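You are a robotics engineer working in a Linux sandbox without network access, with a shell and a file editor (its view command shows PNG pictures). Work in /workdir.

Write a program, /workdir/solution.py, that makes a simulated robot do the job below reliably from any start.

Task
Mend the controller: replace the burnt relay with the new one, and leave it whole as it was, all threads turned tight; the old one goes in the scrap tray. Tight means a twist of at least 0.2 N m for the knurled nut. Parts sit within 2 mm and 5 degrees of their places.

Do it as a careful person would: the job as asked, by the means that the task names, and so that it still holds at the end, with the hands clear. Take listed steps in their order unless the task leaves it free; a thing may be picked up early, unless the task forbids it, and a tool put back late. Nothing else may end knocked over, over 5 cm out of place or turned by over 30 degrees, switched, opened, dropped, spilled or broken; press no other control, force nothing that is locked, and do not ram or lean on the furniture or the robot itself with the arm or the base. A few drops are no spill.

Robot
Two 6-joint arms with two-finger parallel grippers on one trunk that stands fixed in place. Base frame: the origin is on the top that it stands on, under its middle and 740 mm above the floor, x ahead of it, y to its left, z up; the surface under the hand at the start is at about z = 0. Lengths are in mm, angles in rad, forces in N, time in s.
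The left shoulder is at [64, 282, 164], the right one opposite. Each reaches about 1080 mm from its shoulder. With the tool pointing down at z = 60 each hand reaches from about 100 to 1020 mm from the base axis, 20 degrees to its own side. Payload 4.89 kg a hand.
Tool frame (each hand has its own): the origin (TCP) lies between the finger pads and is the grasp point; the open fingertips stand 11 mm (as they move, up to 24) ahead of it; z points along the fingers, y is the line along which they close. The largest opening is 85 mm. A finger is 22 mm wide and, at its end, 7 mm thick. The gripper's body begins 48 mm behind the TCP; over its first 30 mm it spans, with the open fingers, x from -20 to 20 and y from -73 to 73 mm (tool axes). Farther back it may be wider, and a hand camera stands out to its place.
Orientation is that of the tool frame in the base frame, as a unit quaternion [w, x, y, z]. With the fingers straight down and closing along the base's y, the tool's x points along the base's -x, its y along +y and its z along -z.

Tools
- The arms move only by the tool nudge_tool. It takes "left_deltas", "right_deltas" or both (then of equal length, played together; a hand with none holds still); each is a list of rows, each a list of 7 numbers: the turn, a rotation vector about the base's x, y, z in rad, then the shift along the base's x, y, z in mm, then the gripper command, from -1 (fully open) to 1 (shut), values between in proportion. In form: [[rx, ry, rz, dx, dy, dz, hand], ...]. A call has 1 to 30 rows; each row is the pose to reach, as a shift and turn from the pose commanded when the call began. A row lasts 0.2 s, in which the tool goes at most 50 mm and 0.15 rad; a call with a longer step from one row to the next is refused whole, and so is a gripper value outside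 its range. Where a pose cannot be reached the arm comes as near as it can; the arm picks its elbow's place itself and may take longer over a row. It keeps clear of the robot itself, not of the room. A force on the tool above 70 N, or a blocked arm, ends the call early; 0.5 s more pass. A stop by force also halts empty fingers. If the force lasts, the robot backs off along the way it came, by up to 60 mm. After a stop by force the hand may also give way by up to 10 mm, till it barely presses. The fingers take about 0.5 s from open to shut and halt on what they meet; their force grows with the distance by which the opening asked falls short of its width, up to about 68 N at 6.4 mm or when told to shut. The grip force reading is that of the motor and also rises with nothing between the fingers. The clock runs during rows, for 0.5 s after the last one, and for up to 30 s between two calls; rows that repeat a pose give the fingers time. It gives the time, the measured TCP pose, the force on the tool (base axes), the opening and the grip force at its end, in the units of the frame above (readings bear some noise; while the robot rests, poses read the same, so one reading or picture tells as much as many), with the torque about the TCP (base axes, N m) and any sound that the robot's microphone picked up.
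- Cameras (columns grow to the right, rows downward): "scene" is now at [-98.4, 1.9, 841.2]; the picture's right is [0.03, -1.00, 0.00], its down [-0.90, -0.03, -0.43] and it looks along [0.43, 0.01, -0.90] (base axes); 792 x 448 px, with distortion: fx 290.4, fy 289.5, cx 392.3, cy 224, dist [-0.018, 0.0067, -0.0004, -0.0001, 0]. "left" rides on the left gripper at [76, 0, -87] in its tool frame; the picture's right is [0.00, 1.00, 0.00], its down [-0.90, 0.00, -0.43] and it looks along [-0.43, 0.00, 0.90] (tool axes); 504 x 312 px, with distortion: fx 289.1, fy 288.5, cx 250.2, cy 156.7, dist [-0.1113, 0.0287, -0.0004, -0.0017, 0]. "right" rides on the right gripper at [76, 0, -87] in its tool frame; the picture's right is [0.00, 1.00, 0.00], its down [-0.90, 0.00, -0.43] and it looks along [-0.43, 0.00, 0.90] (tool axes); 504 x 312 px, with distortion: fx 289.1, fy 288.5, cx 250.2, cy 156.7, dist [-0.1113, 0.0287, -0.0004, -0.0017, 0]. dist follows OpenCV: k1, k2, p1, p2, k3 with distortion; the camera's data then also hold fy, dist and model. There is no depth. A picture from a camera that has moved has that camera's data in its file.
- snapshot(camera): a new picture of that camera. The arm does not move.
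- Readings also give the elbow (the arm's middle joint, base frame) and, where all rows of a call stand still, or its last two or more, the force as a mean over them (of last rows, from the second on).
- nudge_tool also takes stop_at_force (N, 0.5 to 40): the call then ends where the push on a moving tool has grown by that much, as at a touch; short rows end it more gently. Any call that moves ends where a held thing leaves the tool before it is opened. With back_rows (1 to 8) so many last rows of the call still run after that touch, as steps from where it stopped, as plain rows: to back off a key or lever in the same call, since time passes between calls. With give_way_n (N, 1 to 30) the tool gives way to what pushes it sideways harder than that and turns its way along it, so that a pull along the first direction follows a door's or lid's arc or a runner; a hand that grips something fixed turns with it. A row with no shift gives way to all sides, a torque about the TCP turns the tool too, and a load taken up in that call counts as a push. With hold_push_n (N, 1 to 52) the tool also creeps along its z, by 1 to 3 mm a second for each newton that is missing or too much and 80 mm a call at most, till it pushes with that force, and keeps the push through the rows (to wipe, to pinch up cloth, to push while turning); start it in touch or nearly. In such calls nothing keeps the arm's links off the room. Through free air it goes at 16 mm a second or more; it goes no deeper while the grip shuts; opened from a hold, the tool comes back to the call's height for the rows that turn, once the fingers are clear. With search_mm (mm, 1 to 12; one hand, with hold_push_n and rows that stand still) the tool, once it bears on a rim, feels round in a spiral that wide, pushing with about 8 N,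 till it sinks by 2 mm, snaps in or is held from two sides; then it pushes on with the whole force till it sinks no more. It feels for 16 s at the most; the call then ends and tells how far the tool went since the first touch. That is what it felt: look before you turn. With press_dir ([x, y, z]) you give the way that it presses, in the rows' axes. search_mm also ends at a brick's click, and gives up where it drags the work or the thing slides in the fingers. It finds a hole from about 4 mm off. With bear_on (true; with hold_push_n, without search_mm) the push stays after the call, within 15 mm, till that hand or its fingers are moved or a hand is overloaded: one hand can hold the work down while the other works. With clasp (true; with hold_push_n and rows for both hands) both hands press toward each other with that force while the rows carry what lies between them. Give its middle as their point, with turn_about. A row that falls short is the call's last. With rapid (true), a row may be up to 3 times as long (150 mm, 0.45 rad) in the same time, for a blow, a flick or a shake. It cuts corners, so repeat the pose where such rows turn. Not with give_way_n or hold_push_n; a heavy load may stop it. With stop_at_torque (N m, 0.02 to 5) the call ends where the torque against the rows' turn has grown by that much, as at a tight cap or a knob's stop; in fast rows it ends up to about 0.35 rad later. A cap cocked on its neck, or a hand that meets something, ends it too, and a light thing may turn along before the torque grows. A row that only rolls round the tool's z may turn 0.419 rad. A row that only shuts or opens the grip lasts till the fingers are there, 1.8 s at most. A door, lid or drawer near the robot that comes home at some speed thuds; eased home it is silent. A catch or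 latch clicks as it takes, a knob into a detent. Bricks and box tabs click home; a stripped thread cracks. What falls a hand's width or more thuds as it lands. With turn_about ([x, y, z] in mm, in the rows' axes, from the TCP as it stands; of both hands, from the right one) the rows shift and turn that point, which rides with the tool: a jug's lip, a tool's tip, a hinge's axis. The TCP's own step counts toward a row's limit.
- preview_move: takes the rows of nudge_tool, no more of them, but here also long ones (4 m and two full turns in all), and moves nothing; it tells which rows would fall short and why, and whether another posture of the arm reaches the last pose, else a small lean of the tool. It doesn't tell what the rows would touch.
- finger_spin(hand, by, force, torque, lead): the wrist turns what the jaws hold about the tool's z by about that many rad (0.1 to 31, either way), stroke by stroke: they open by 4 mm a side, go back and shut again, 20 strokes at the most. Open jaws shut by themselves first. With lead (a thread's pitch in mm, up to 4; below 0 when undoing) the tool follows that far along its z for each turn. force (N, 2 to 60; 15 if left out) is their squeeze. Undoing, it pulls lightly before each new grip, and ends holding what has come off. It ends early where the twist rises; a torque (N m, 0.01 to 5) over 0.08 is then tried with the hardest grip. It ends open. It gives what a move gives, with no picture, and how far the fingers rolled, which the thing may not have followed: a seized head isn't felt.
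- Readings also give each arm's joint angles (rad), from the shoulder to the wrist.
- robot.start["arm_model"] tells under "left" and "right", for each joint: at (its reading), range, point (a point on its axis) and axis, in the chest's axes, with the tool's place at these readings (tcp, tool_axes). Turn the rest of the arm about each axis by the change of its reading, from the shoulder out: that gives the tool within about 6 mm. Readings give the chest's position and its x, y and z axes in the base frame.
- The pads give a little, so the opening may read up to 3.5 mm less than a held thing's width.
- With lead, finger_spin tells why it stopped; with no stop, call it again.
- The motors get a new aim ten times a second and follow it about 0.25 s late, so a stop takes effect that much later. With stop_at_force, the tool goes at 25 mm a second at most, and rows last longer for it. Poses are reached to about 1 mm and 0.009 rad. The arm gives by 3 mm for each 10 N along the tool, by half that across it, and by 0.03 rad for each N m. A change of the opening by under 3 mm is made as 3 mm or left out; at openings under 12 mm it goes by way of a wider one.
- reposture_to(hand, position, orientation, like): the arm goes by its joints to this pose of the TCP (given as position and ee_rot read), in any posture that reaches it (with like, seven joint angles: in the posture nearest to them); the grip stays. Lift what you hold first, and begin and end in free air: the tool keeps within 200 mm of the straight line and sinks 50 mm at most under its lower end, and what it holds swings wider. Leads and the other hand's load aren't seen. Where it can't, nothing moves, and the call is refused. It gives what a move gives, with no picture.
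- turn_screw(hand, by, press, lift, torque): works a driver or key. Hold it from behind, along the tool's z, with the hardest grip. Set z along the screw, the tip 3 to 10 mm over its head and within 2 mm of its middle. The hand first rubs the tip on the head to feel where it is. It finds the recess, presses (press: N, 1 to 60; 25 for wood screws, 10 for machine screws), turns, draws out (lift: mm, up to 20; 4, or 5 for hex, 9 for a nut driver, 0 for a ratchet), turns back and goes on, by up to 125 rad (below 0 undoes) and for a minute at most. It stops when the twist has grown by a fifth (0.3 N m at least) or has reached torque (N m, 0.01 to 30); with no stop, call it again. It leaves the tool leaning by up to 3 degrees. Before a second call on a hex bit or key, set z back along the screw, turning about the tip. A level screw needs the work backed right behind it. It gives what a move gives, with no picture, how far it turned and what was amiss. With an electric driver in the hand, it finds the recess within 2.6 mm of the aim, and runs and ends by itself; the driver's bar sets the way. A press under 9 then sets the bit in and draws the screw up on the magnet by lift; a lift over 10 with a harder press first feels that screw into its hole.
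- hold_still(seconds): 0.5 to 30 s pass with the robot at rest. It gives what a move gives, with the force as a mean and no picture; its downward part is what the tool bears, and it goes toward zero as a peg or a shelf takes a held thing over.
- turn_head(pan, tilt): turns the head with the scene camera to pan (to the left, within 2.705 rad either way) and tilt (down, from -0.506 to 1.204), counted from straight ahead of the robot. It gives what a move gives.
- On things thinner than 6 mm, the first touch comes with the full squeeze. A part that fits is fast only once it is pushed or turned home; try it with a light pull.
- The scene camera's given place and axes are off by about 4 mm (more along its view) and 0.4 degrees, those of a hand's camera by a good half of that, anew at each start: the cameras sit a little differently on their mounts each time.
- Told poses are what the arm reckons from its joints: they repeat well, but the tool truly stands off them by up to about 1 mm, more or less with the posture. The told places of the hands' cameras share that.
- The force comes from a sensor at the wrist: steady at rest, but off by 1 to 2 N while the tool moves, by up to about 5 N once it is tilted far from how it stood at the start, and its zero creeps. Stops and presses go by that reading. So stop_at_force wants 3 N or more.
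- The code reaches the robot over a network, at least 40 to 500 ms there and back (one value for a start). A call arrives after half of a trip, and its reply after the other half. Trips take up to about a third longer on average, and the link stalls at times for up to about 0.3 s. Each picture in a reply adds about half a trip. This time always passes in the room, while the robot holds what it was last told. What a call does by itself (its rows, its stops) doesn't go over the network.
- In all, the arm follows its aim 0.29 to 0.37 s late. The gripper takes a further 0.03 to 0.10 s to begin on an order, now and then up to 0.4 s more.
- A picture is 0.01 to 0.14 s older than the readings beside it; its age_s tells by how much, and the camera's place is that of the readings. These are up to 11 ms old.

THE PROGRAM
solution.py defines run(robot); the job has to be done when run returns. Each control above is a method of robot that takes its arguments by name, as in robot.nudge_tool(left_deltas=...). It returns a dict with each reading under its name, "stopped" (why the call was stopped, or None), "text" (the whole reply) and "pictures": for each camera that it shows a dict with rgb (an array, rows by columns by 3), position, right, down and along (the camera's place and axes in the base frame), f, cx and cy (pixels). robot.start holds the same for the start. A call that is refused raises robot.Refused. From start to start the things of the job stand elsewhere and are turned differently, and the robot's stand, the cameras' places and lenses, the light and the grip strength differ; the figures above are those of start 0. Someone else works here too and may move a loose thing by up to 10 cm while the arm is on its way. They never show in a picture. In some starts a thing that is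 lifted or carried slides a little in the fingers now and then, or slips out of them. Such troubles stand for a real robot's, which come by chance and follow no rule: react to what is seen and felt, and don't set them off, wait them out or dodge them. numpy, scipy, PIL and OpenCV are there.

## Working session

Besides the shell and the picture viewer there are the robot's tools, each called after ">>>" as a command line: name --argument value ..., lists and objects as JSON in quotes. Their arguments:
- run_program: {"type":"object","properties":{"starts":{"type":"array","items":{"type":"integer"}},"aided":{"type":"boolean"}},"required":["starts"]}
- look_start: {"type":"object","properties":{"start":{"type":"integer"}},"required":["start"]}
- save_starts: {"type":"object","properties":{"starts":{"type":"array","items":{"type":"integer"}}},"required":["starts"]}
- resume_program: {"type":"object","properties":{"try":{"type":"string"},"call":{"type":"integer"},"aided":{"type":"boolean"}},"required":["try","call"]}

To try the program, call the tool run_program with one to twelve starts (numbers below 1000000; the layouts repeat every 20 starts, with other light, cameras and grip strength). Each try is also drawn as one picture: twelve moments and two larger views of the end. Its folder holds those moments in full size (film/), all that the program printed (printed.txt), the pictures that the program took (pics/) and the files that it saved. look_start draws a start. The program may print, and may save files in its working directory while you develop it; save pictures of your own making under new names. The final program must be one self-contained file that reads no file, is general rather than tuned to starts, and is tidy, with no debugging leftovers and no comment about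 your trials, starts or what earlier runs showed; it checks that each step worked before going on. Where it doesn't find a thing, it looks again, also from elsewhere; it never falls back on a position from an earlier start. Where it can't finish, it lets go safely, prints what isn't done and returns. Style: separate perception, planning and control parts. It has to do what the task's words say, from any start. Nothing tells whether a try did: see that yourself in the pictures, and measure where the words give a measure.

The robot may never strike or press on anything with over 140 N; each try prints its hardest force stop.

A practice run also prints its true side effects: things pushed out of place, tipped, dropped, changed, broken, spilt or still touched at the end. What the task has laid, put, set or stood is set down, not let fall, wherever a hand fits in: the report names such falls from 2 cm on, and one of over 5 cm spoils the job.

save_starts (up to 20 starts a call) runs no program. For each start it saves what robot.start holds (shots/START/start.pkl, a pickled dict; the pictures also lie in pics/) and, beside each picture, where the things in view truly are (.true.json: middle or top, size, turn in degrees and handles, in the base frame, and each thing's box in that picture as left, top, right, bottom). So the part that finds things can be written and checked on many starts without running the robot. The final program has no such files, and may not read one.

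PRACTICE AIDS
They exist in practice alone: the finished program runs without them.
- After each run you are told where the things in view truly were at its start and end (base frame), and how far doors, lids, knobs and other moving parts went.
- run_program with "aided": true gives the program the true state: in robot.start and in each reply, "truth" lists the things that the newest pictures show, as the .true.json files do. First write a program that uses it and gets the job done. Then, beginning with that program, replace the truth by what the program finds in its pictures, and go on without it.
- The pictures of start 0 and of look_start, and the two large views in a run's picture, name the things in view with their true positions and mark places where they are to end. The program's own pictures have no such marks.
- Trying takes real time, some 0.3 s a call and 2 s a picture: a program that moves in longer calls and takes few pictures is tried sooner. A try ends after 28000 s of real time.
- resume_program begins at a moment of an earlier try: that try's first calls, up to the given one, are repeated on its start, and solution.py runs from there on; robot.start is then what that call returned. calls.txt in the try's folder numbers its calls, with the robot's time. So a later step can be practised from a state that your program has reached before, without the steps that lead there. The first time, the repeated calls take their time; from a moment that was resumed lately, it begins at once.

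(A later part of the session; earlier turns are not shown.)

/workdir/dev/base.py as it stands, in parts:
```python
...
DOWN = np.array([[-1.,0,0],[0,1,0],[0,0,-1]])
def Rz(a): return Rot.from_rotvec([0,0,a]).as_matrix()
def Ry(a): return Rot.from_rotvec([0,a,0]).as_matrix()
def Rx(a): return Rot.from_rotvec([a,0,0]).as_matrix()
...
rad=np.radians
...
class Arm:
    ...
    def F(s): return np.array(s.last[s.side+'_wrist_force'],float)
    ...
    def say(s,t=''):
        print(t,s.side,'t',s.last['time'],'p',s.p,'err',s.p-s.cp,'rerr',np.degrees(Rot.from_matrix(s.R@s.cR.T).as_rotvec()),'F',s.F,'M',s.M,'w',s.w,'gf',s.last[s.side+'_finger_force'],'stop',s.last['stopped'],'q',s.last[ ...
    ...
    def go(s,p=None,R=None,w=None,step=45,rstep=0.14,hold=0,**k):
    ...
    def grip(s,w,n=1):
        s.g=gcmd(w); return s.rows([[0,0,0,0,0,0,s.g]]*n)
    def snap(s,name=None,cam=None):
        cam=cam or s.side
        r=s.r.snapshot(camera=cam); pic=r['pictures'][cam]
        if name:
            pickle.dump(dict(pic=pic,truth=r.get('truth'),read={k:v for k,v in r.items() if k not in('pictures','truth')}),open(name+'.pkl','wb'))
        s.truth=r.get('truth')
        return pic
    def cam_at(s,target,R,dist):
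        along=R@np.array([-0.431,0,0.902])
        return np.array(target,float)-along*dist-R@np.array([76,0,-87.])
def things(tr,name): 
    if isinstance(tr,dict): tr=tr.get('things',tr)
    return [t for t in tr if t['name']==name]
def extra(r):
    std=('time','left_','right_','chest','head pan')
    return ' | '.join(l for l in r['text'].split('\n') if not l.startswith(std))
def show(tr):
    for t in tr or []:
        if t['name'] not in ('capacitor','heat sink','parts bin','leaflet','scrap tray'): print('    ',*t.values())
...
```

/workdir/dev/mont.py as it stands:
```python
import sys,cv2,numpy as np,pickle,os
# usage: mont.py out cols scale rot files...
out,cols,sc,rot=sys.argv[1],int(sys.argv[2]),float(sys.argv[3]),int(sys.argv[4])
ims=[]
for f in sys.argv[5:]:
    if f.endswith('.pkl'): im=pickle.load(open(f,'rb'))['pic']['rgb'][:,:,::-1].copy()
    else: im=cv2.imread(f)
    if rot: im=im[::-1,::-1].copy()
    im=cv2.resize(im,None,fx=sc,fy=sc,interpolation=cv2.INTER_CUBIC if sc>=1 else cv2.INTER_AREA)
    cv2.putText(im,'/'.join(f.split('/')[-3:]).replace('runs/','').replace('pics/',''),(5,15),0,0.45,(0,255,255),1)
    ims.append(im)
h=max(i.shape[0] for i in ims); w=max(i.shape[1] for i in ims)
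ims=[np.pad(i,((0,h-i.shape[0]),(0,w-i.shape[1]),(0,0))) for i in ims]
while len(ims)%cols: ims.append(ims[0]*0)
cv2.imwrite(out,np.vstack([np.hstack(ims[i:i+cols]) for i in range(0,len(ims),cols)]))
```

View /workdir/tmp/a.png

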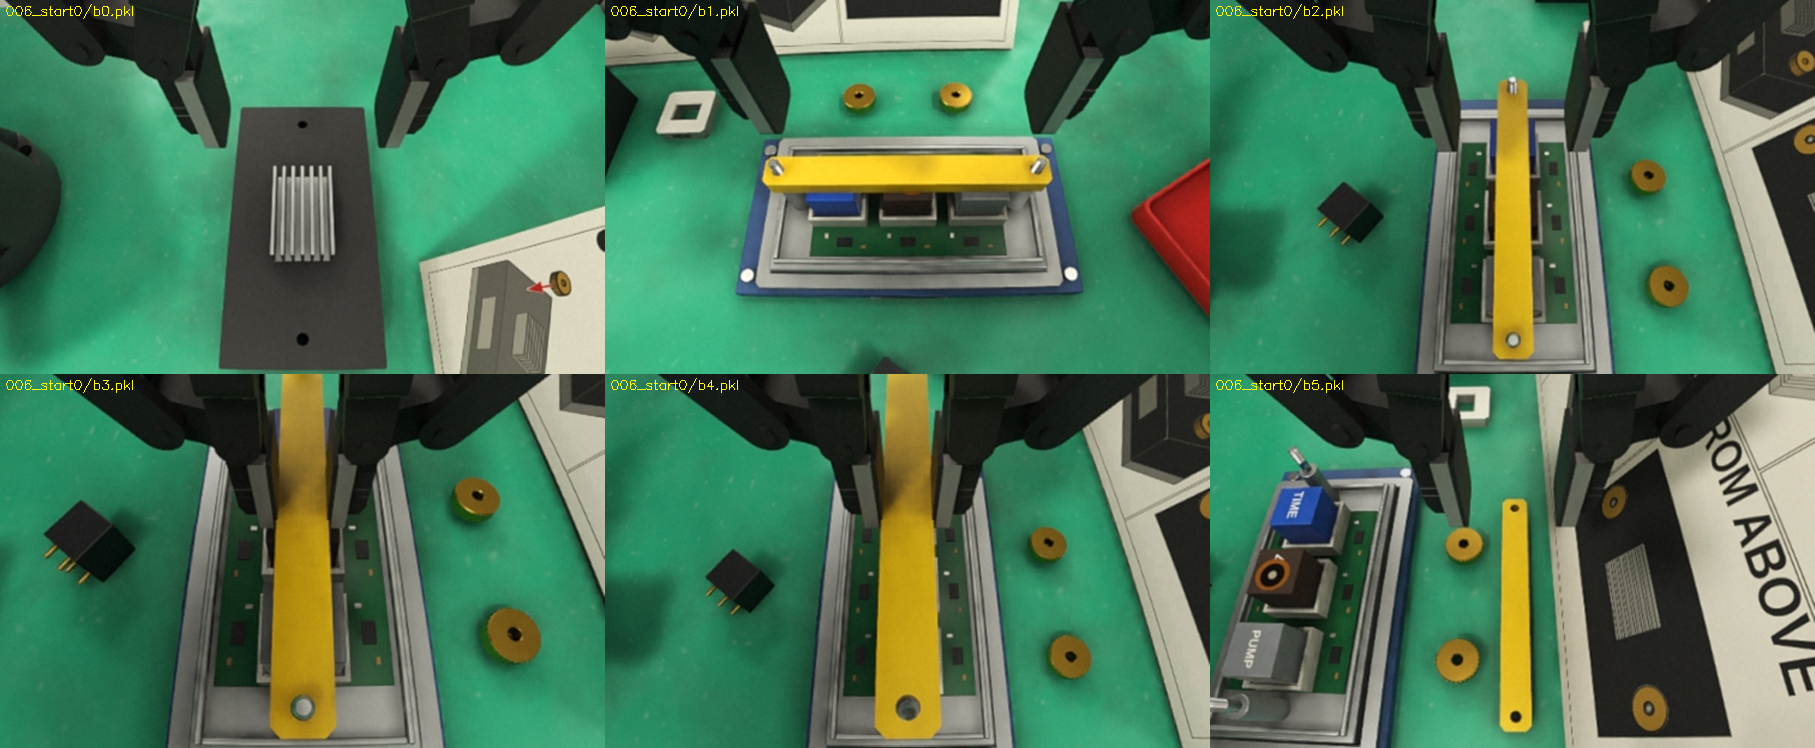

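View /workdir/tmp/b.png

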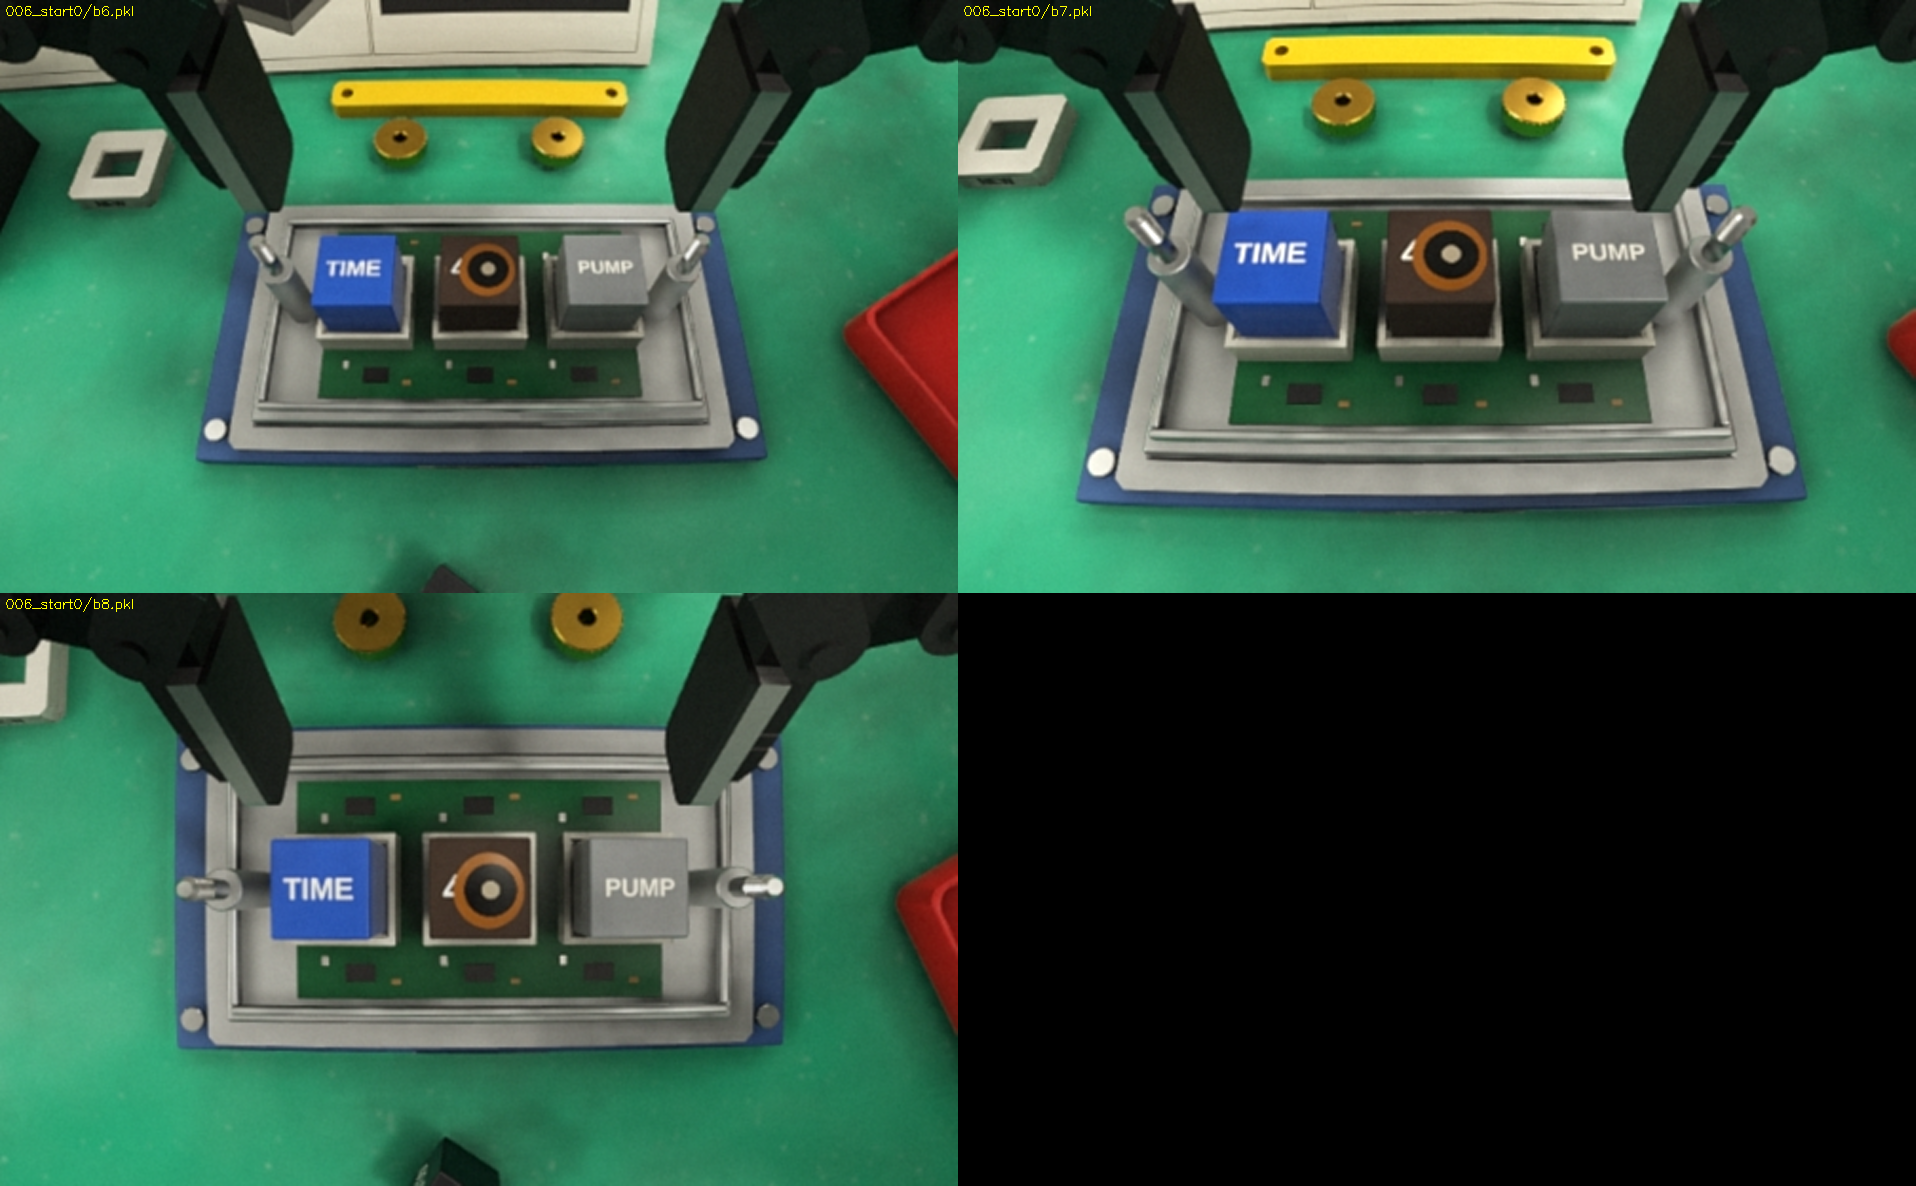

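```bash
cd /workdir && cat > dev/e5.py <<'EOF'
def run(robot):
    L=Arm(robot,'left')
    Q=Rz(np.pi/2)@DOWN
    L.go([270,60,140],Q,w=44); L.go([270,60,66]); L.snap('c0')
    L.grip(0); L.say('grip')
    for i in range(8):
        L.go(L.cp+[0,0,2],step=1,hold=2); L.say('pull'); print(extra(L.last))
        if i in (1,3,5): L.snap(); show(things(L.truth,'controller base')+things(L.truth,'burnt relay'))
    L.go([270,60,140]); L.snap('c1'); show(L.truth)
    L.go([254,-179,140]); L.go([254,-179,55]); L.go([254,-179,35],step=1.5,stop_at_force=4); L.say('down'); L.grip(44); L.go([254,-179,110]); L.snap('c2'); show(L.truth)
    L.go([254,-179,140]); L.go([270,60,140],DOWN,w=85)
    R=Ry(rad(25))@DOWN
    L.go(L.cam_at([270,60,32],R,150),R); L.say(); L.snap('c3')
    L.go([270,60,140],DOWN); L.go([270,60,100],Q); L.snap('c4'); L.go([270,60,140])
    # new relay pins
    A=Rz(rad(55))@DOWN
    L.go([154,68,140],A); L.go([154,68,60],w=60); L.say(); L.snap('c5')
    L.go([154,68,140]); A=Rz(rad(-125))@DOWN; L.go(R=DOWN,rstep=.41); L.go(R=A,rstep=.41)
    L.go([170,90,80]); L.say(); L.snap('c6'); L.go([154,68,140]); L.go(R=DOWN,rstep=.41)
    L.go([270,60,140],DOWN)
EOF
cat dev/base.py dev/e5.py > solution.py
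```

```text
(no output)
```

>>> resume_program --try "006_start0" --call 126 --aided true

```text
start 0: the program ran to its end; ended at 457 s after 42 calls; force stops 0; side effects: cu case was pushed out of place; picture: runs/007_start0/film.png
truly, at the start (base frame, mm): finned lid middle [270.0, 60.0, 56.0], turned -90.0 degrees; new relay middle [154.0, 68.0, 14.0], turned -125.0 degrees; knurled nut middle [270.0, 132.0, 78.0], turned -90.0 degrees; knurled nut middle [270.0, -12.0, 78.0], turned -90.0 degrees; scrap tray top [254.0, -179.0, 4.0], turned -62.0 degrees; parts bin middle [590.0, -305.0, 35.0], turned -91.0 degrees; heat sink middle [560.0, -306.0, 14.0], turned -91.0 degrees; heat sink middle [619.0, -305.0, 14.0], turned -92.0 degrees; leaflet middle [525.0, 173.0, 133.0], turned -89.0 degrees; capacitor middle [545.0, -428.0, 23.0], turned -88.0 degrees; capacitor middle [588.0, -428.0, 23.0], turned -87.0 degrees; parts bin middle [590.0, -450.0, 35.0], turned -88.0 degrees; capacitor middle [547.0, -474.0, 23.0], turned -90.0 degrees; scrap tray middle [254.0, -179.0, 11.0], turned -62.0 degrees; capacitor middle [590.0, -473.0, 23.0], turned -88.0 degrees; controller base middle [270.0, 60.0, 44.0], turned -90.0 degrees
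truly, at the end (base frame, mm): hold-down bar middle [405.0, 60.0, 5.0], turned -90.0 degrees; finned lid middle [339.0, 400.0, 34.0], turned -90.0 degrees; timer relay middle [253.0, -135.0, 53.0], turned -90.0 degrees; new relay middle [154.0, 68.0, 14.0], turned -125.0 degrees; pump relay middle [253.0, -223.0, 53.0], turned -90.0 degrees; burnt relay middle [253.0, -179.0, 53.0], turned -90.0 degrees; scrap tray top [255.0, -180.0, 4.0], turned -62.0 degrees; controller base middle [253.0, -179.0, 56.0], turned -90.0 degrees; scrap tray middle [255.0, -180.0, 11.0], turned -62.0 degrees; leaflet middle [525.0, 173.0, 133.0], turned -89.0 degrees; parts bin middle [590.0, -305.0, 35.0], turned -91.0 degrees; heat sink middle [560.0, -306.0, 14.0], turned -91.0 degrees; heat sink middle [619.0, -305.0, 14.0], turned -92.0 degrees; capacitor middle [545.0, -428.0, 23.0], turned -88.0 degrees; capacitor middle [588.0, -428.0, 23.0], turned -87.0 degrees; parts bin middle [590.0, -450.0, 35.0], turned -88.0 degrees
.716, 0.021, 0.0, 2.306, 2.325, 1.573, 2.285] {}
left joints allow a turn about the tool's z of: [5.236, -0.698]
pull left t 422.1 p [269.9  60.4  80.4] err [-0.1  0.4 -1.6] rerr [ 0.08 -0.08 -0.08] F [ 0.1 -1.3 -7.8] M [0.17 0.   0.  ] w 28.1 gf 67.6 stop None q [0.716, 0.016, 0.0, 2.302, 2.32, 1.573, 2.285] {}
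left joints allow a turn about the tool's z of: [5.236, -0.698]
     hold-down bar [405.0, 60.0, 5.0] [160.0, 18.0, 10.0] -90.0 0 [0.0, 10.0]
     finned lid [339.0, 400.0, 34.0] [176.0, 92.0, 67.0] -90.0 0 [0.0, 67.0]
     timer relay [269.0, 105.0, 115.0] [28.0, 28.0, 34.0] -90.0 0 [98.0, 132.0]
     new relay [154.0, 68.0, 14.0] [28.0, 28.0, 34.0] -125.0 90 [0.0, 28.0]
     pump relay [269.0, 17.0, 115.0] [28.0, 28.0, 34.0] -90.0 0 [98.0, 132.0]
     knurled nut [369.0, 100.0, 7.0] [26.0, 26.0, 14.0] -84.0 0 [0.0, 14.0]
     knurled nut [369.0, 20.0, 7.0] [26.0, 26.0, 14.0] -54.0 0 [0.0, 14.0]
     burnt relay [269.0, 61.0, 115.0] [28.0, 28.0, 34.0] -90.0 0 [98.0, 132.0]
     controller base [269.0, 61.0, 118.0] [176.0, 92.0, 68.0] -90.0 0 [84.0, 152.0]
down left t 428.0 p [ 254.  -179.9   75.6] err [0. 0. 0.] rerr [0. 0. 0.] F [ 0.2 -0.8 -2.2] M [ 0.23 -0.05  0.01] w 28.1 gf 67.7 stop stopped in row 3 (left hand): the force on the tool changed by as much as was asked; the commanded pose now lies on the row's line, as far along as the tool got q [1.044, 0.475, 0.0, 1.707, 2.185, 1.571, 2.613] {}
     finned lid [339.0, 400.0, 34.0] [176.0, 92.0, 67.0] -90.0 0 [0.0, 67.0]
     timer relay [253.0, -135.0, 53.0] [28.0, 28.0, 34.0] -90.0 0 [36.0, 70.0]
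     new relay [154.0, 68.0, 14.0] [28.0, 28.0, 34.0] -125.0 90 [0.0, 28.0]
     pump relay [253.0, -223.0, 53.0] [28.0, 28.0, 34.0] -90.0 0 [36.0, 70.0]
     burnt relay [253.0, -179.0, 53.0] [28.0, 28.0, 34.0] -90.0 0 [36.0, 70.0]
     controller base [253.0, -179.0, 56.0] [176.0, 92.0, 68.0] -90.0 0 [22.0, 90.0]
 left t 436.7 p [300.   60.9  71.1] err [-0.7   0.9   0.12] rerr [ 0.22 -0.29 -0.05] F [-0.2 -1.  -2. ] M [ 0.12  0.12 -0.05] w 85.3 gf 0.1 stop None q [0.539, 0.201, 0.0, 2.07, 1.894, 1.36, 0.499] {}
 left t 446.1 p [153.7  68.8  60.2] err [-0.3  0.8  0.2] rerr [ 0.31 -0.1   0.03] F [ 0.1 -0.4  0.1] M [0.07 0.   0.03] w 60.3 gf 0.1 stop None q [0.935, -0.07, 0.0, 2.457, 2.384, 1.576, 1.895] {}
 left t 452.2 p [170.   91.1  79.6] err [ 0.   1.1 -0.4] rerr [-0.31  0.35  0.44] F [-0.7 -0.5  0.5] M [ 0.07 -0.1   0.03] w 60.3 gf 0.1 stop None q [0.845, -0.175, 0.0, 2.473, 2.3, 1.562, -1.33] {}
```

```bash
cd /workdir; grep pull runs/007_start0/printed.txt | cut -c1-150; python3 dev/mont.py tmp/a.png 2 1.9 1 runs/007_start0/c[0356].pkl
```

```text
pull left t 410.0 p [270.2  60.   66.7] err [ 0.2  0.  -1.3] rerr [ 0.08 -0.08 -0.16] F [ 0.3 -0.5 -6.3] M [-0.04 -0.15  0.04] w 28.1 gf 67.7 stop Non
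pull left t 411.6 p [270.   60.   67.7] err [ 0.   0.  -2.3] rerr [-0.   -0.16 -0.16] F [-0.3  0.1 -7.6] M [-0.1  -0.14  0.03] w 28.1 gf 67.3 stop Non
pull left t 413.5 p [270.1  60.   69.5] err [ 0.1  0.  -2.5] rerr [-0.   -0.16 -0.16] F [ 0.3 -0.5 -7.7] M [ 0.02 -0.04  0.04] w 28.1 gf 67.7 stop Non
pull left t 415.1 p [270.   60.1  71.7] err [ 0.   0.1 -2.3] rerr [ 0.08 -0.08 -0.16] F [-0.5  0.4 -7.1] M [-0.08 -0.1   0.03] w 28.1 gf 67.5 stop Non
pull left t 417.0 p [270.1  60.3  73.7] err [ 0.1  0.3 -2.3] rerr [ 0.16 -0.   -0.08] F [-0.4 -0.4 -7. ] M [ 0.05 -0.05  0.02] w 28.1 gf 68.0 stop Non
pull left t 418.6 p [270.1  60.5  76.4] err [ 0.1  0.5 -1.6] rerr [ 0.16 -0.   -0.08] F [-0.4 -1.1 -7.9] M [ 0.16 -0.07  0.  ] w 28.1 gf 68.3 stop Non
pull left t 420.5 p [269.9  60.4  78.2] err [-0.1  0.4 -1.8] rerr [ 0.16 -0.   -0.08] F [-0.1 -0.1 -7.2] M [ 0.02 -0.01  0.  ] w 28.1 gf 67.5 stop Non
pull left t 422.1 p [269.9  60.4  80.4] err [-0.1  0.4 -1.6] rerr [ 0.08 -0.08 -0.08] F [ 0.1 -1.3 -7.8] M [0.17 0.   0.  ] w 28.1 gf 67.6 stop None q
```

View /workdir/tmp/a.png

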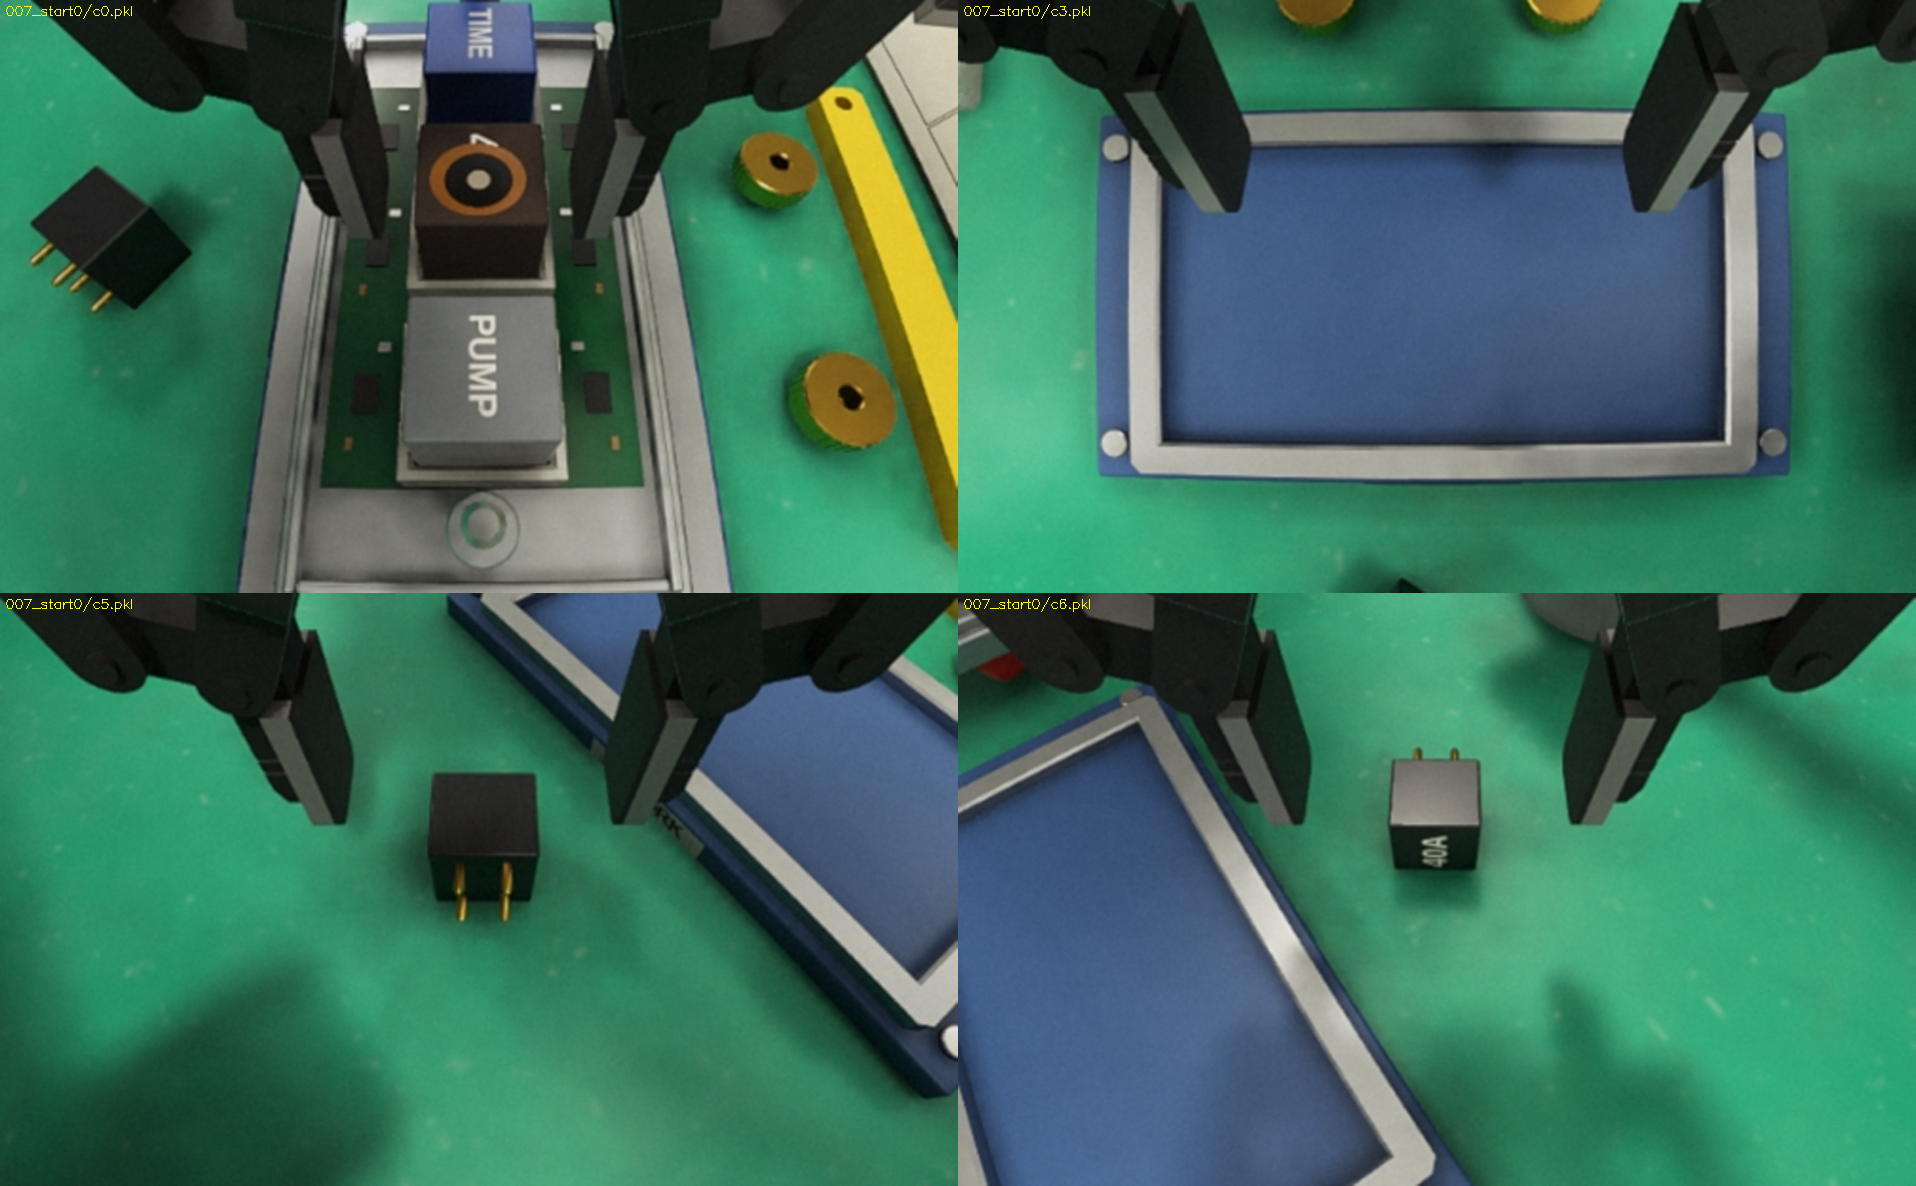

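```bash
cd /workdir && cat > dev/e6.py <<'EOF'
def run(robot):
    L=Arm(robot,'left'); Rr=Arm(robot,'right')
    P=Rz(-np.pi/2)@DOWN; Q=Rz(np.pi/2)@DOWN
    L.go([270,60,140],P,w=44); L.go([270,60,66])
    H=Rx(rad(35))@Q
    c=np.array([270,60-40,58.])
    p=c-H@np.array([11,0,24.])
    Rr.go([350,-188,273],w=0); Rr.go(p+[0,-60,80],H); Rr.say(); print(extra(Rr.last))
    Rr.go(p+[0,0,8],step=20); Rr.say(); print(extra(Rr.last)); Rr.snap('d0'); L.snap('d1')
    Rr.go(p+[0,0,-6],step=1.5,stop_at_force=5); Rr.say('touch'); print(extra(Rr.last), Rr.p-p)
    Rr.go(Rr.cp+[0,0,-10],step=2,hold=3); Rr.say('press'); print(extra(Rr.last), Rr.p-p)
    L.grip(0); L.say('grip'); L.snap('d2',cam='scene')
    for i in range(10):
        L.go(L.cp+[0,0,1.5],step=1,hold=2); L.say('pull'); print(extra(L.last),L.last['right_wrist_force'],L.last['right_position'])
        if i in (3,6): L.snap(); show(things(L.truth,'controller base')+things(L.truth,'burnt relay'))
    if L.F[2]<-4: return
    L.go([270,60,90]); L.say()
    Rr.go(p+[0,0,8],step=5); Rr.go(p+[0,-60,80]); Rr.go([350,-330,273],DOWN)
    L.go([270,60,140]); L.snap('c1'); show(L.truth)
    L.go([254,-179,140]); L.go([254,-179,55]); L.go([254,-179,35],step=1.5,stop_at_force=4); L.say('down'); L.grip(44); L.go([254,-179,110]); L.snap('c2'); show(L.truth)
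    L.go([254,-179,140]); L.go([270,60,140],DOWN,w=85)
    R=Ry(rad(25))@DOWN
    L.go(L.cam_at([270,60,32],R,165),R); L.say(); L.snap('c3')
    L.go([270,60,140],DOWN); L.go([270,60,100],Q); L.snap('c4'); L.go([270,60,140],DOWN)
EOF
cat dev/base.py dev/e6.py > solution.py
```

```text
(no output)
```

>>> resume_program --try "006_start0" --call 126 --aided true

```text
start 0: the program ran to its end; ended at 436 s after 23 calls; force stops 0; side effects: cu pump is still touched; cu burnt is still touched; picture: runs/008_start0/film.png
truly, at the start (base frame, mm): finned lid middle [270.0, 60.0, 56.0], turned -90.0 degrees; new relay middle [154.0, 68.0, 14.0], turned -125.0 degrees; knurled nut middle [270.0, 132.0, 78.0], turned -90.0 degrees; knurled nut middle [270.0, -12.0, 78.0], turned -90.0 degrees; scrap tray top [254.0, -179.0, 4.0], turned -62.0 degrees; parts bin middle [590.0, -305.0, 35.0], turned -91.0 degrees; heat sink middle [560.0, -306.0, 14.0], turned -91.0 degrees; heat sink middle [619.0, -305.0, 14.0], turned -92.0 degrees; leaflet middle [525.0, 173.0, 133.0], turned -89.0 degrees; capacitor middle [545.0, -428.0, 23.0], turned -88.0 degrees; capacitor middle [588.0, -428.0, 23.0], turned -87.0 degrees; parts bin middle [590.0, -450.0, 35.0], turned -88.0 degrees; capacitor middle [547.0, -474.0, 23.0], turned -90.0 degrees; scrap tray middle [254.0, -179.0, 11.0], turned -62.0 degrees; capacitor middle [590.0, -473.0, 23.0], turned -88.0 degrees; controller base middle [270.0, 60.0, 44.0], turned -90.0 degrees
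truly, at the end (base frame, mm): hold-down bar middle [405.0, 60.0, 5.0], turned -90.0 degrees; finned lid middle [339.0, 400.0, 34.0], turned -90.0 degrees; timer relay middle [269.0, 105.0, 51.0], turned -90.0 degrees; new relay middle [154.0, 68.0, 14.0], turned -125.0 degrees; pump relay middle [270.0, 17.0, 44.0], turned -90.0 degrees; knurled nut middle [369.0, 100.0, 7.0], turned -84.0 degrees; knurled nut middle [369.0, 20.0, 7.0], turned -54.0 degrees; burnt relay middle [269.0, 61.0, 49.0], turned -90.0 degrees; scrap tray top [254.0, -179.0, 4.0], turned -62.0 degrees; controller base middle [270.0, 60.0, 50.0], turned -90.0 degrees; scrap tray middle [254.0, -179.0, 11.0], turned -62.0 degrees; leaflet middle [525.0, 173.0, 133.0], turned -89.0 degrees; heat sink middle [560.0, -306.0, 14.0], turned -91.0 degrees
83.7]
pull left t 426.0 p [270.2  61.7  62.9] err [ 0.2  1.7 -9.1] rerr [ 0.41 -0.08  0.32] F [  6.6   0.4 -18. ] M [ 0.14 -0.22 -0.01] w 28.1 gf 67.4 stop None q [0.716, 0.056, 0.0, 2.321, 2.374, 1.578, -0.85] {}
left joints allow a turn about the tool's z of: [2.094, -3.84] [-2.5, -4.2, 19.8] [269.9, 14.7, 83.8]
     controller base [270.0, 60.0, 44.0] [176.0, 92.0, 68.0] -90.0 0 [10.0, 78.0]
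     burnt relay [270.0, 60.0, 41.0] [28.0, 28.0, 34.0] -90.0 0 [24.0, 58.0]
pull left t 427.9 p [270.2  61.7  63.3] err [  0.2   1.7 -10.2] rerr [ 0.41 -0.08  0.16] F [  4.3  -0.9 -19.5] M [ 0.15 -0.14  0.  ] w 28.1 gf 67.5 stop None q [0.716, 0.054, 0.0, 2.321, 2.372, 1.576, -0.852] {}
left joints allow a turn about the tool's z of: [2.094, -3.84] [-2.6, -4.7, 20.0] [269.9, 14.4, 84.0]
pull left t 429.4 p [270.2  61.7  63.7] err [  0.2   1.7 -11.3] rerr [0.32 0.   0.32] F [  7.5  -1.  -22.1] M [ 0.23 -0.17  0.01] w 28.1 gf 67.8 stop None q [0.714, 0.052, 0.0, 2.323, 2.372, 1.574, -0.852] {}
left joints allow a turn about the tool's z of: [2.094, -3.84] [-3.0, -5.1, 20.4] [269.7, 14.3, 84.3]
pull left t 431.1 p [270.1  61.5  65.2] err [  0.1   1.5 -11.3] rerr [0.16 0.   0.16] F [  4.4  -0.9 -27.2] M [ 0.23 -0.21  0.01] w 28.1 gf 67.8 stop None q [0.712, 0.047, 0.0, 2.323, 2.368, 1.571, -0.853] {}
left joints allow a turn about the tool's z of: [2.094, -3.84] [-1.9, -6.3, 20.4] [269.6, 13.5, 85.0]
     controller base [270.0, 60.0, 46.0] [176.0, 92.0, 68.0] -90.0 1 [10.0, 82.0]
     burnt relay [270.0, 60.0, 44.0] [28.0, 28.0, 34.0] -90.0 1 [27.0, 61.0]
pull left t 433.1 p [270.2  62.2  68.4] err [ 0.2  2.2 -9.6] rerr [0.49 0.16 0.32] F [  3.5   6.8 -21.7] M [-0.97 -0.13 -0.02] w 28.1 gf 67.9 stop None q [0.714, 0.042, 0.0, 2.314, 2.351, 1.576, -0.85] {}
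left joints allow a turn about the tool's z of: [2.094, -3.84] [-2.1, -9.9, 24.3] [270.1, 13.7, 86.3]
pull left t 434.8 p [270.1  62.3  68.6] err [  0.1   2.3 -10.9] rerr [0.49 0.   0.32] F [  7.4  -0.6 -26.6] M [ 0.16 -0.21  0.05] w 28.1 gf 67.9 stop None q [0.714, 0.04, 0.0, 2.316, 2.351, 1.576, -0.848] {}
left joints allow a turn about the tool's z of: [2.094, -3.84] [-2.6, -7.1, 26.5] [270.1, 13.8, 86.4]
pull left t 436.4 p [270.   62.8  70.4] err [  0.    2.8 -10.6] rerr [ 0.73 -0.08  0.49] F [  6.8   2.6 -26.7] M [ 0.24 -0.27  0.08] w 28.1 gf 67.9 stop None q [0.716, 0.038, 0.0, 2.313, 2.344, 1.58, -0.846] {}
left joints allow a turn about the tool's z of: [2.094, -3.84] [-3.4, -7.8, 28.5] [269.9, 13.8, 87.0]
```

```bash
cd /workdir; head -22 runs/008_start0/printed.txt | cut -c1-250; python3 dev/mont.py tmp/a.png 2 1.2 0 runs/008_start0/d?.pkl runs/008_start0/film/11*; tail -24 runs/008_start0/calls.txt | head -12
```

```text
 right t 411.1 p [269.6 -44.9 164. ] err [-0.4  -0.14  0.03] rerr [ 0.08  0.2  -0.11] F [ 1.2 -1.4 -0.3] M [0.17 0.16 0.11] w 0.0 gf 52.6 stop None q [0.405, -0.298, 0.0, 2.51, 2.482, 1.014, -1.084] {}
right joints allow a turn about the tool's z of: [4.014, -1.92]
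 right t 412.9 p [269.7  15.4  92. ] err [-0.3   0.16  0.03] rerr [-0.    0.13 -0.13] F [ 1.1 -1.3  0.2] M [0.12 0.18 0.1 ] w 0.0 gf 52.9 stop None q [0.578, 0.087, 0.0, 2.498, 2.95, 1.07, -0.897] {}
right joints allow a turn about the tool's z of: [3.84, -2.094]
touch right t 415.6 p [269.7  15.2  86.5] err [0. 0. 0.] rerr [0. 0. 0.] F [ 0.9 -1.8  0.6] M [0.18 0.15 0.07] w 0.0 gf 53.3 stop stopped in row 7 (right hand): the force on the tool changed by as much as was asked (hand on the other arm); the comman
right joints allow a turn about the tool's z of: [3.84, -2.094] | stopped in row 7 (right hand): the force on the tool changed by as much as was asked (hand on the other arm); the commanded pose now lies on the row's line, as far along as the tool go
press right t 418.1 p [270.1  14.8  83.8] err [ 0.4 -0.4  7.3] rerr [ 0.26 -0.1   0.05] F [-1.5 -3.  19.3] M [0.16 0.27 0.09] w 0.0 gf 58.4 stop None q [0.571, 0.117, 0.0, 2.51, 2.995, 1.059, -0.901] {}
right joints allow a turn about the tool's z of: [3.84, -2.094] [ 0.1  -0.44 -0.17]
grip left t 419.3 p [270.2  61.7  62.6] err [ 0.2  1.7 -3.4] rerr [0.57 0.08 0.32] F [0.4 4.5 0.2] M [ 0.26 -0.26 -0.05] w 28.1 gf 67.6 stop None q [0.716, 0.058, 0.0, 2.32, 2.37, 1.578, -0.85] {}
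pull left t 421.2 p [270.1  61.8  62.6] err [ 0.1  1.8 -4.9] rerr [0.49 0.   0.32] F [ 3.5  3.2 -3.2] M [ 0.22 -0.11 -0.01] w 28.1 gf 68.2 stop None q [0.716, 0.056, 0.0, 2.321, 2.372, 1.578, -0.85] {}
left joints allow a turn about the tool's z of: [2.094, -3.84] [-1.9, -3.9, 19.2] [270.0, 14.7, 83.7]
pull left t 422.8 p [270.1  61.8  62.6] err [ 0.1  1.8 -6.4] rerr [0.49 0.   0.32] F [ 4.5  1.4 -9.3] M [ 0.33 -0.22  0.  ] w 28.1 gf 67.5 stop None q [0.716, 0.056, 0.0, 2.321, 2.372, 1.576, -0.85] {}
left joints allow a turn about the tool's z of: [2.094, -3.84] [-1.9, -3.5, 19.3] [269.9, 14.7, 83.7]
pull left t 424.4 p [270.1  61.8  62.6] err [ 0.1  1.8 -7.9] rerr [ 0.41 -0.08  0.32] F [  5.6   1.7 -12.3] M [ 0.09 -0.18 -0.01] w 28.1 gf 68.2 stop None q [0.716, 0.056, 0.0, 2.321, 2.374, 1.576, -0.85] {}
left joints allow a turn about the tool's z of: [2.094, -3.84] [-2.2, -4.0, 19.3] [269.9, 14.7, 83.7]
pull left t 426.0 p [270.2  61.7  62.9] err [ 0.2  1.7 -9.1] rerr [ 0.41 -0.08  0.32] F [  6.6   0.4 -18. ] M [ 0.14 -0.22 -0.01] w 28.1 gf 67.4 stop None q [0.716, 0.056, 0.0, 2.321, 2.374, 1.578, -0.85] {}
left joints allow a turn about the tool's z of: [2.094, -3.84] [-2.5, -4.2, 19.8] [269.9, 14.7, 83.8]
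     controller base [270.0, 60.0, 44.0] [176.0, 92.0, 68.0] -90.0 0 [10.0, 78.0]
     burnt relay [270.0, 60.0, 41.0] [28.0, 28.0, 34.0] -90.0 0 [24.0, 58.0]
pull left t 427.9 p [270.2  61.7  63.3] err [  0.2   1.7 -10.2] rerr [ 0.41 -0.08  0.16] F [  4.3  -0.9 -19.5] M [ 0.15 -0.14  0.  ] w 28.1 gf 67.5 stop None q [0.716, 0.054, 0.0, 2.321, 2.372, 1.576, -0.852] {}
left joints allow a turn about the tool's z of: [2.094, -3.84] [-2.6, -4.7, 20.0] [269.9, 14.4, 84.0]
pull left t 429.4 p [270.2  61.7  63.7] err [  0.2   1.7 -11.3] rerr [0.32 0.   0.32] F [  7.5  -1.  -22.1] M [ 0.23 -0.17  0.01] w 28.1 gf 67.8 stop None q [0.714, 0.052, 0.0, 2.323, 2.372, 1.574, -0.852] {}
126 402.0 s nudge_tool
127 405.1 s nudge_tool
128 406.3 s nudge_tool
129 407.9 s nudge_tool
130 411.1 s nudge_tool
131 412.9 s nudge_tool
132 413.1 s snapshot
133 413.4 s snapshot
134 415.6 s nudge_tool
135 418.1 s nudge_tool
136 419.3 s nudge_tool
137 419.5 s snapshot
```

View /workdir/tmp/a.png

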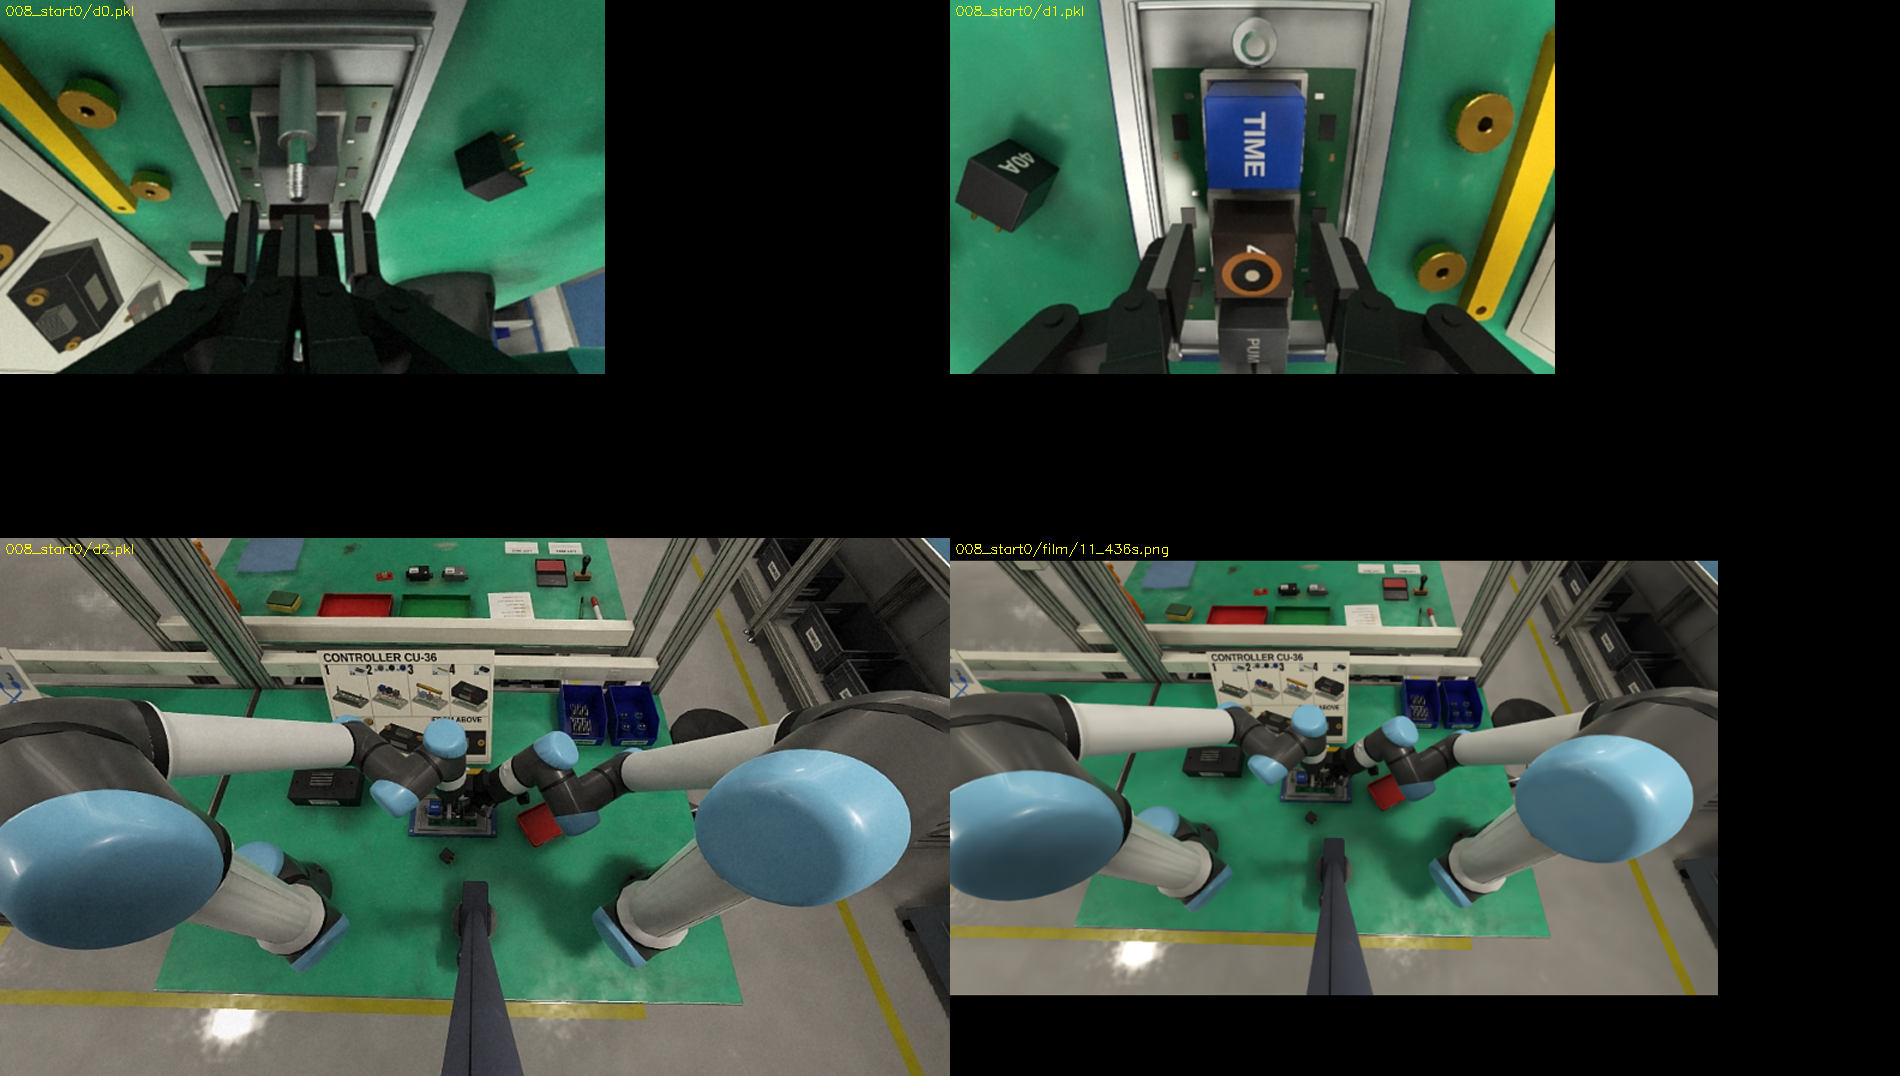

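```bash
cd /workdir && python3 -c "
import pickle
for n in ('d0','d1','d2'):
    r=pickle.load(open(f'runs/008_start0/{n}.pkl','rb'))['read']; print({k:v for k,v in r.items() if k.startswith('left')})
"; grep -A1 "touch right" runs/008_start0/printed.txt; python3 - <<'EOF'
import pickle,cv2,numpy as np
im=pickle.load(open('/workdir/runs/008_start0/d2.pkl','rb'))['pic']['rgb'][130:280,280:540,::-1]
im=(255*(im/255.)**0.55).astype(np.uint8)
a=cv2.resize(im,None,fx=5,fy=5,interpolation=cv2.INTER_CUBIC)
im=pickle.load(open('/workdir/runs/008_start0/d0.pkl','rb'))['pic']['rgb'][130:,122:382,::-1]
im=(255*(im/255.)**0.45).astype(np.uint8)
b=cv2.resize(im,None,fx=5,fy=5,interpolation=cv2.INTER_CUBIC)
cv2.imwrite('/workdir/tmp/a.png',np.vstack([a,b]))
EOF
```

```text
{}
{}
{}
touch right t 415.6 p [269.7  15.2  86.5] err [0. 0. 0.] rerr [0. 0. 0.] F [ 0.9 -1.8  0.6] M [0.18 0.15 0.07] w 0.0 gf 53.3 stop stopped in row 7 (right hand): the force on the tool changed by as much as was asked (hand on the other arm); the commanded pose now lies on the row's line, as far along as the tool got q [0.574, 0.105, 0.0, 2.505, 2.974, 1.066, -0.899] {}
right joints allow a turn about the tool's z of: [3.84, -2.094] | stopped in row 7 (right hand): the force on the tool changed by as much as was asked (hand on the other arm); the commanded pose now lies on the row's line, as far along as the tool got [-0.3  -0.04  2.53]
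```

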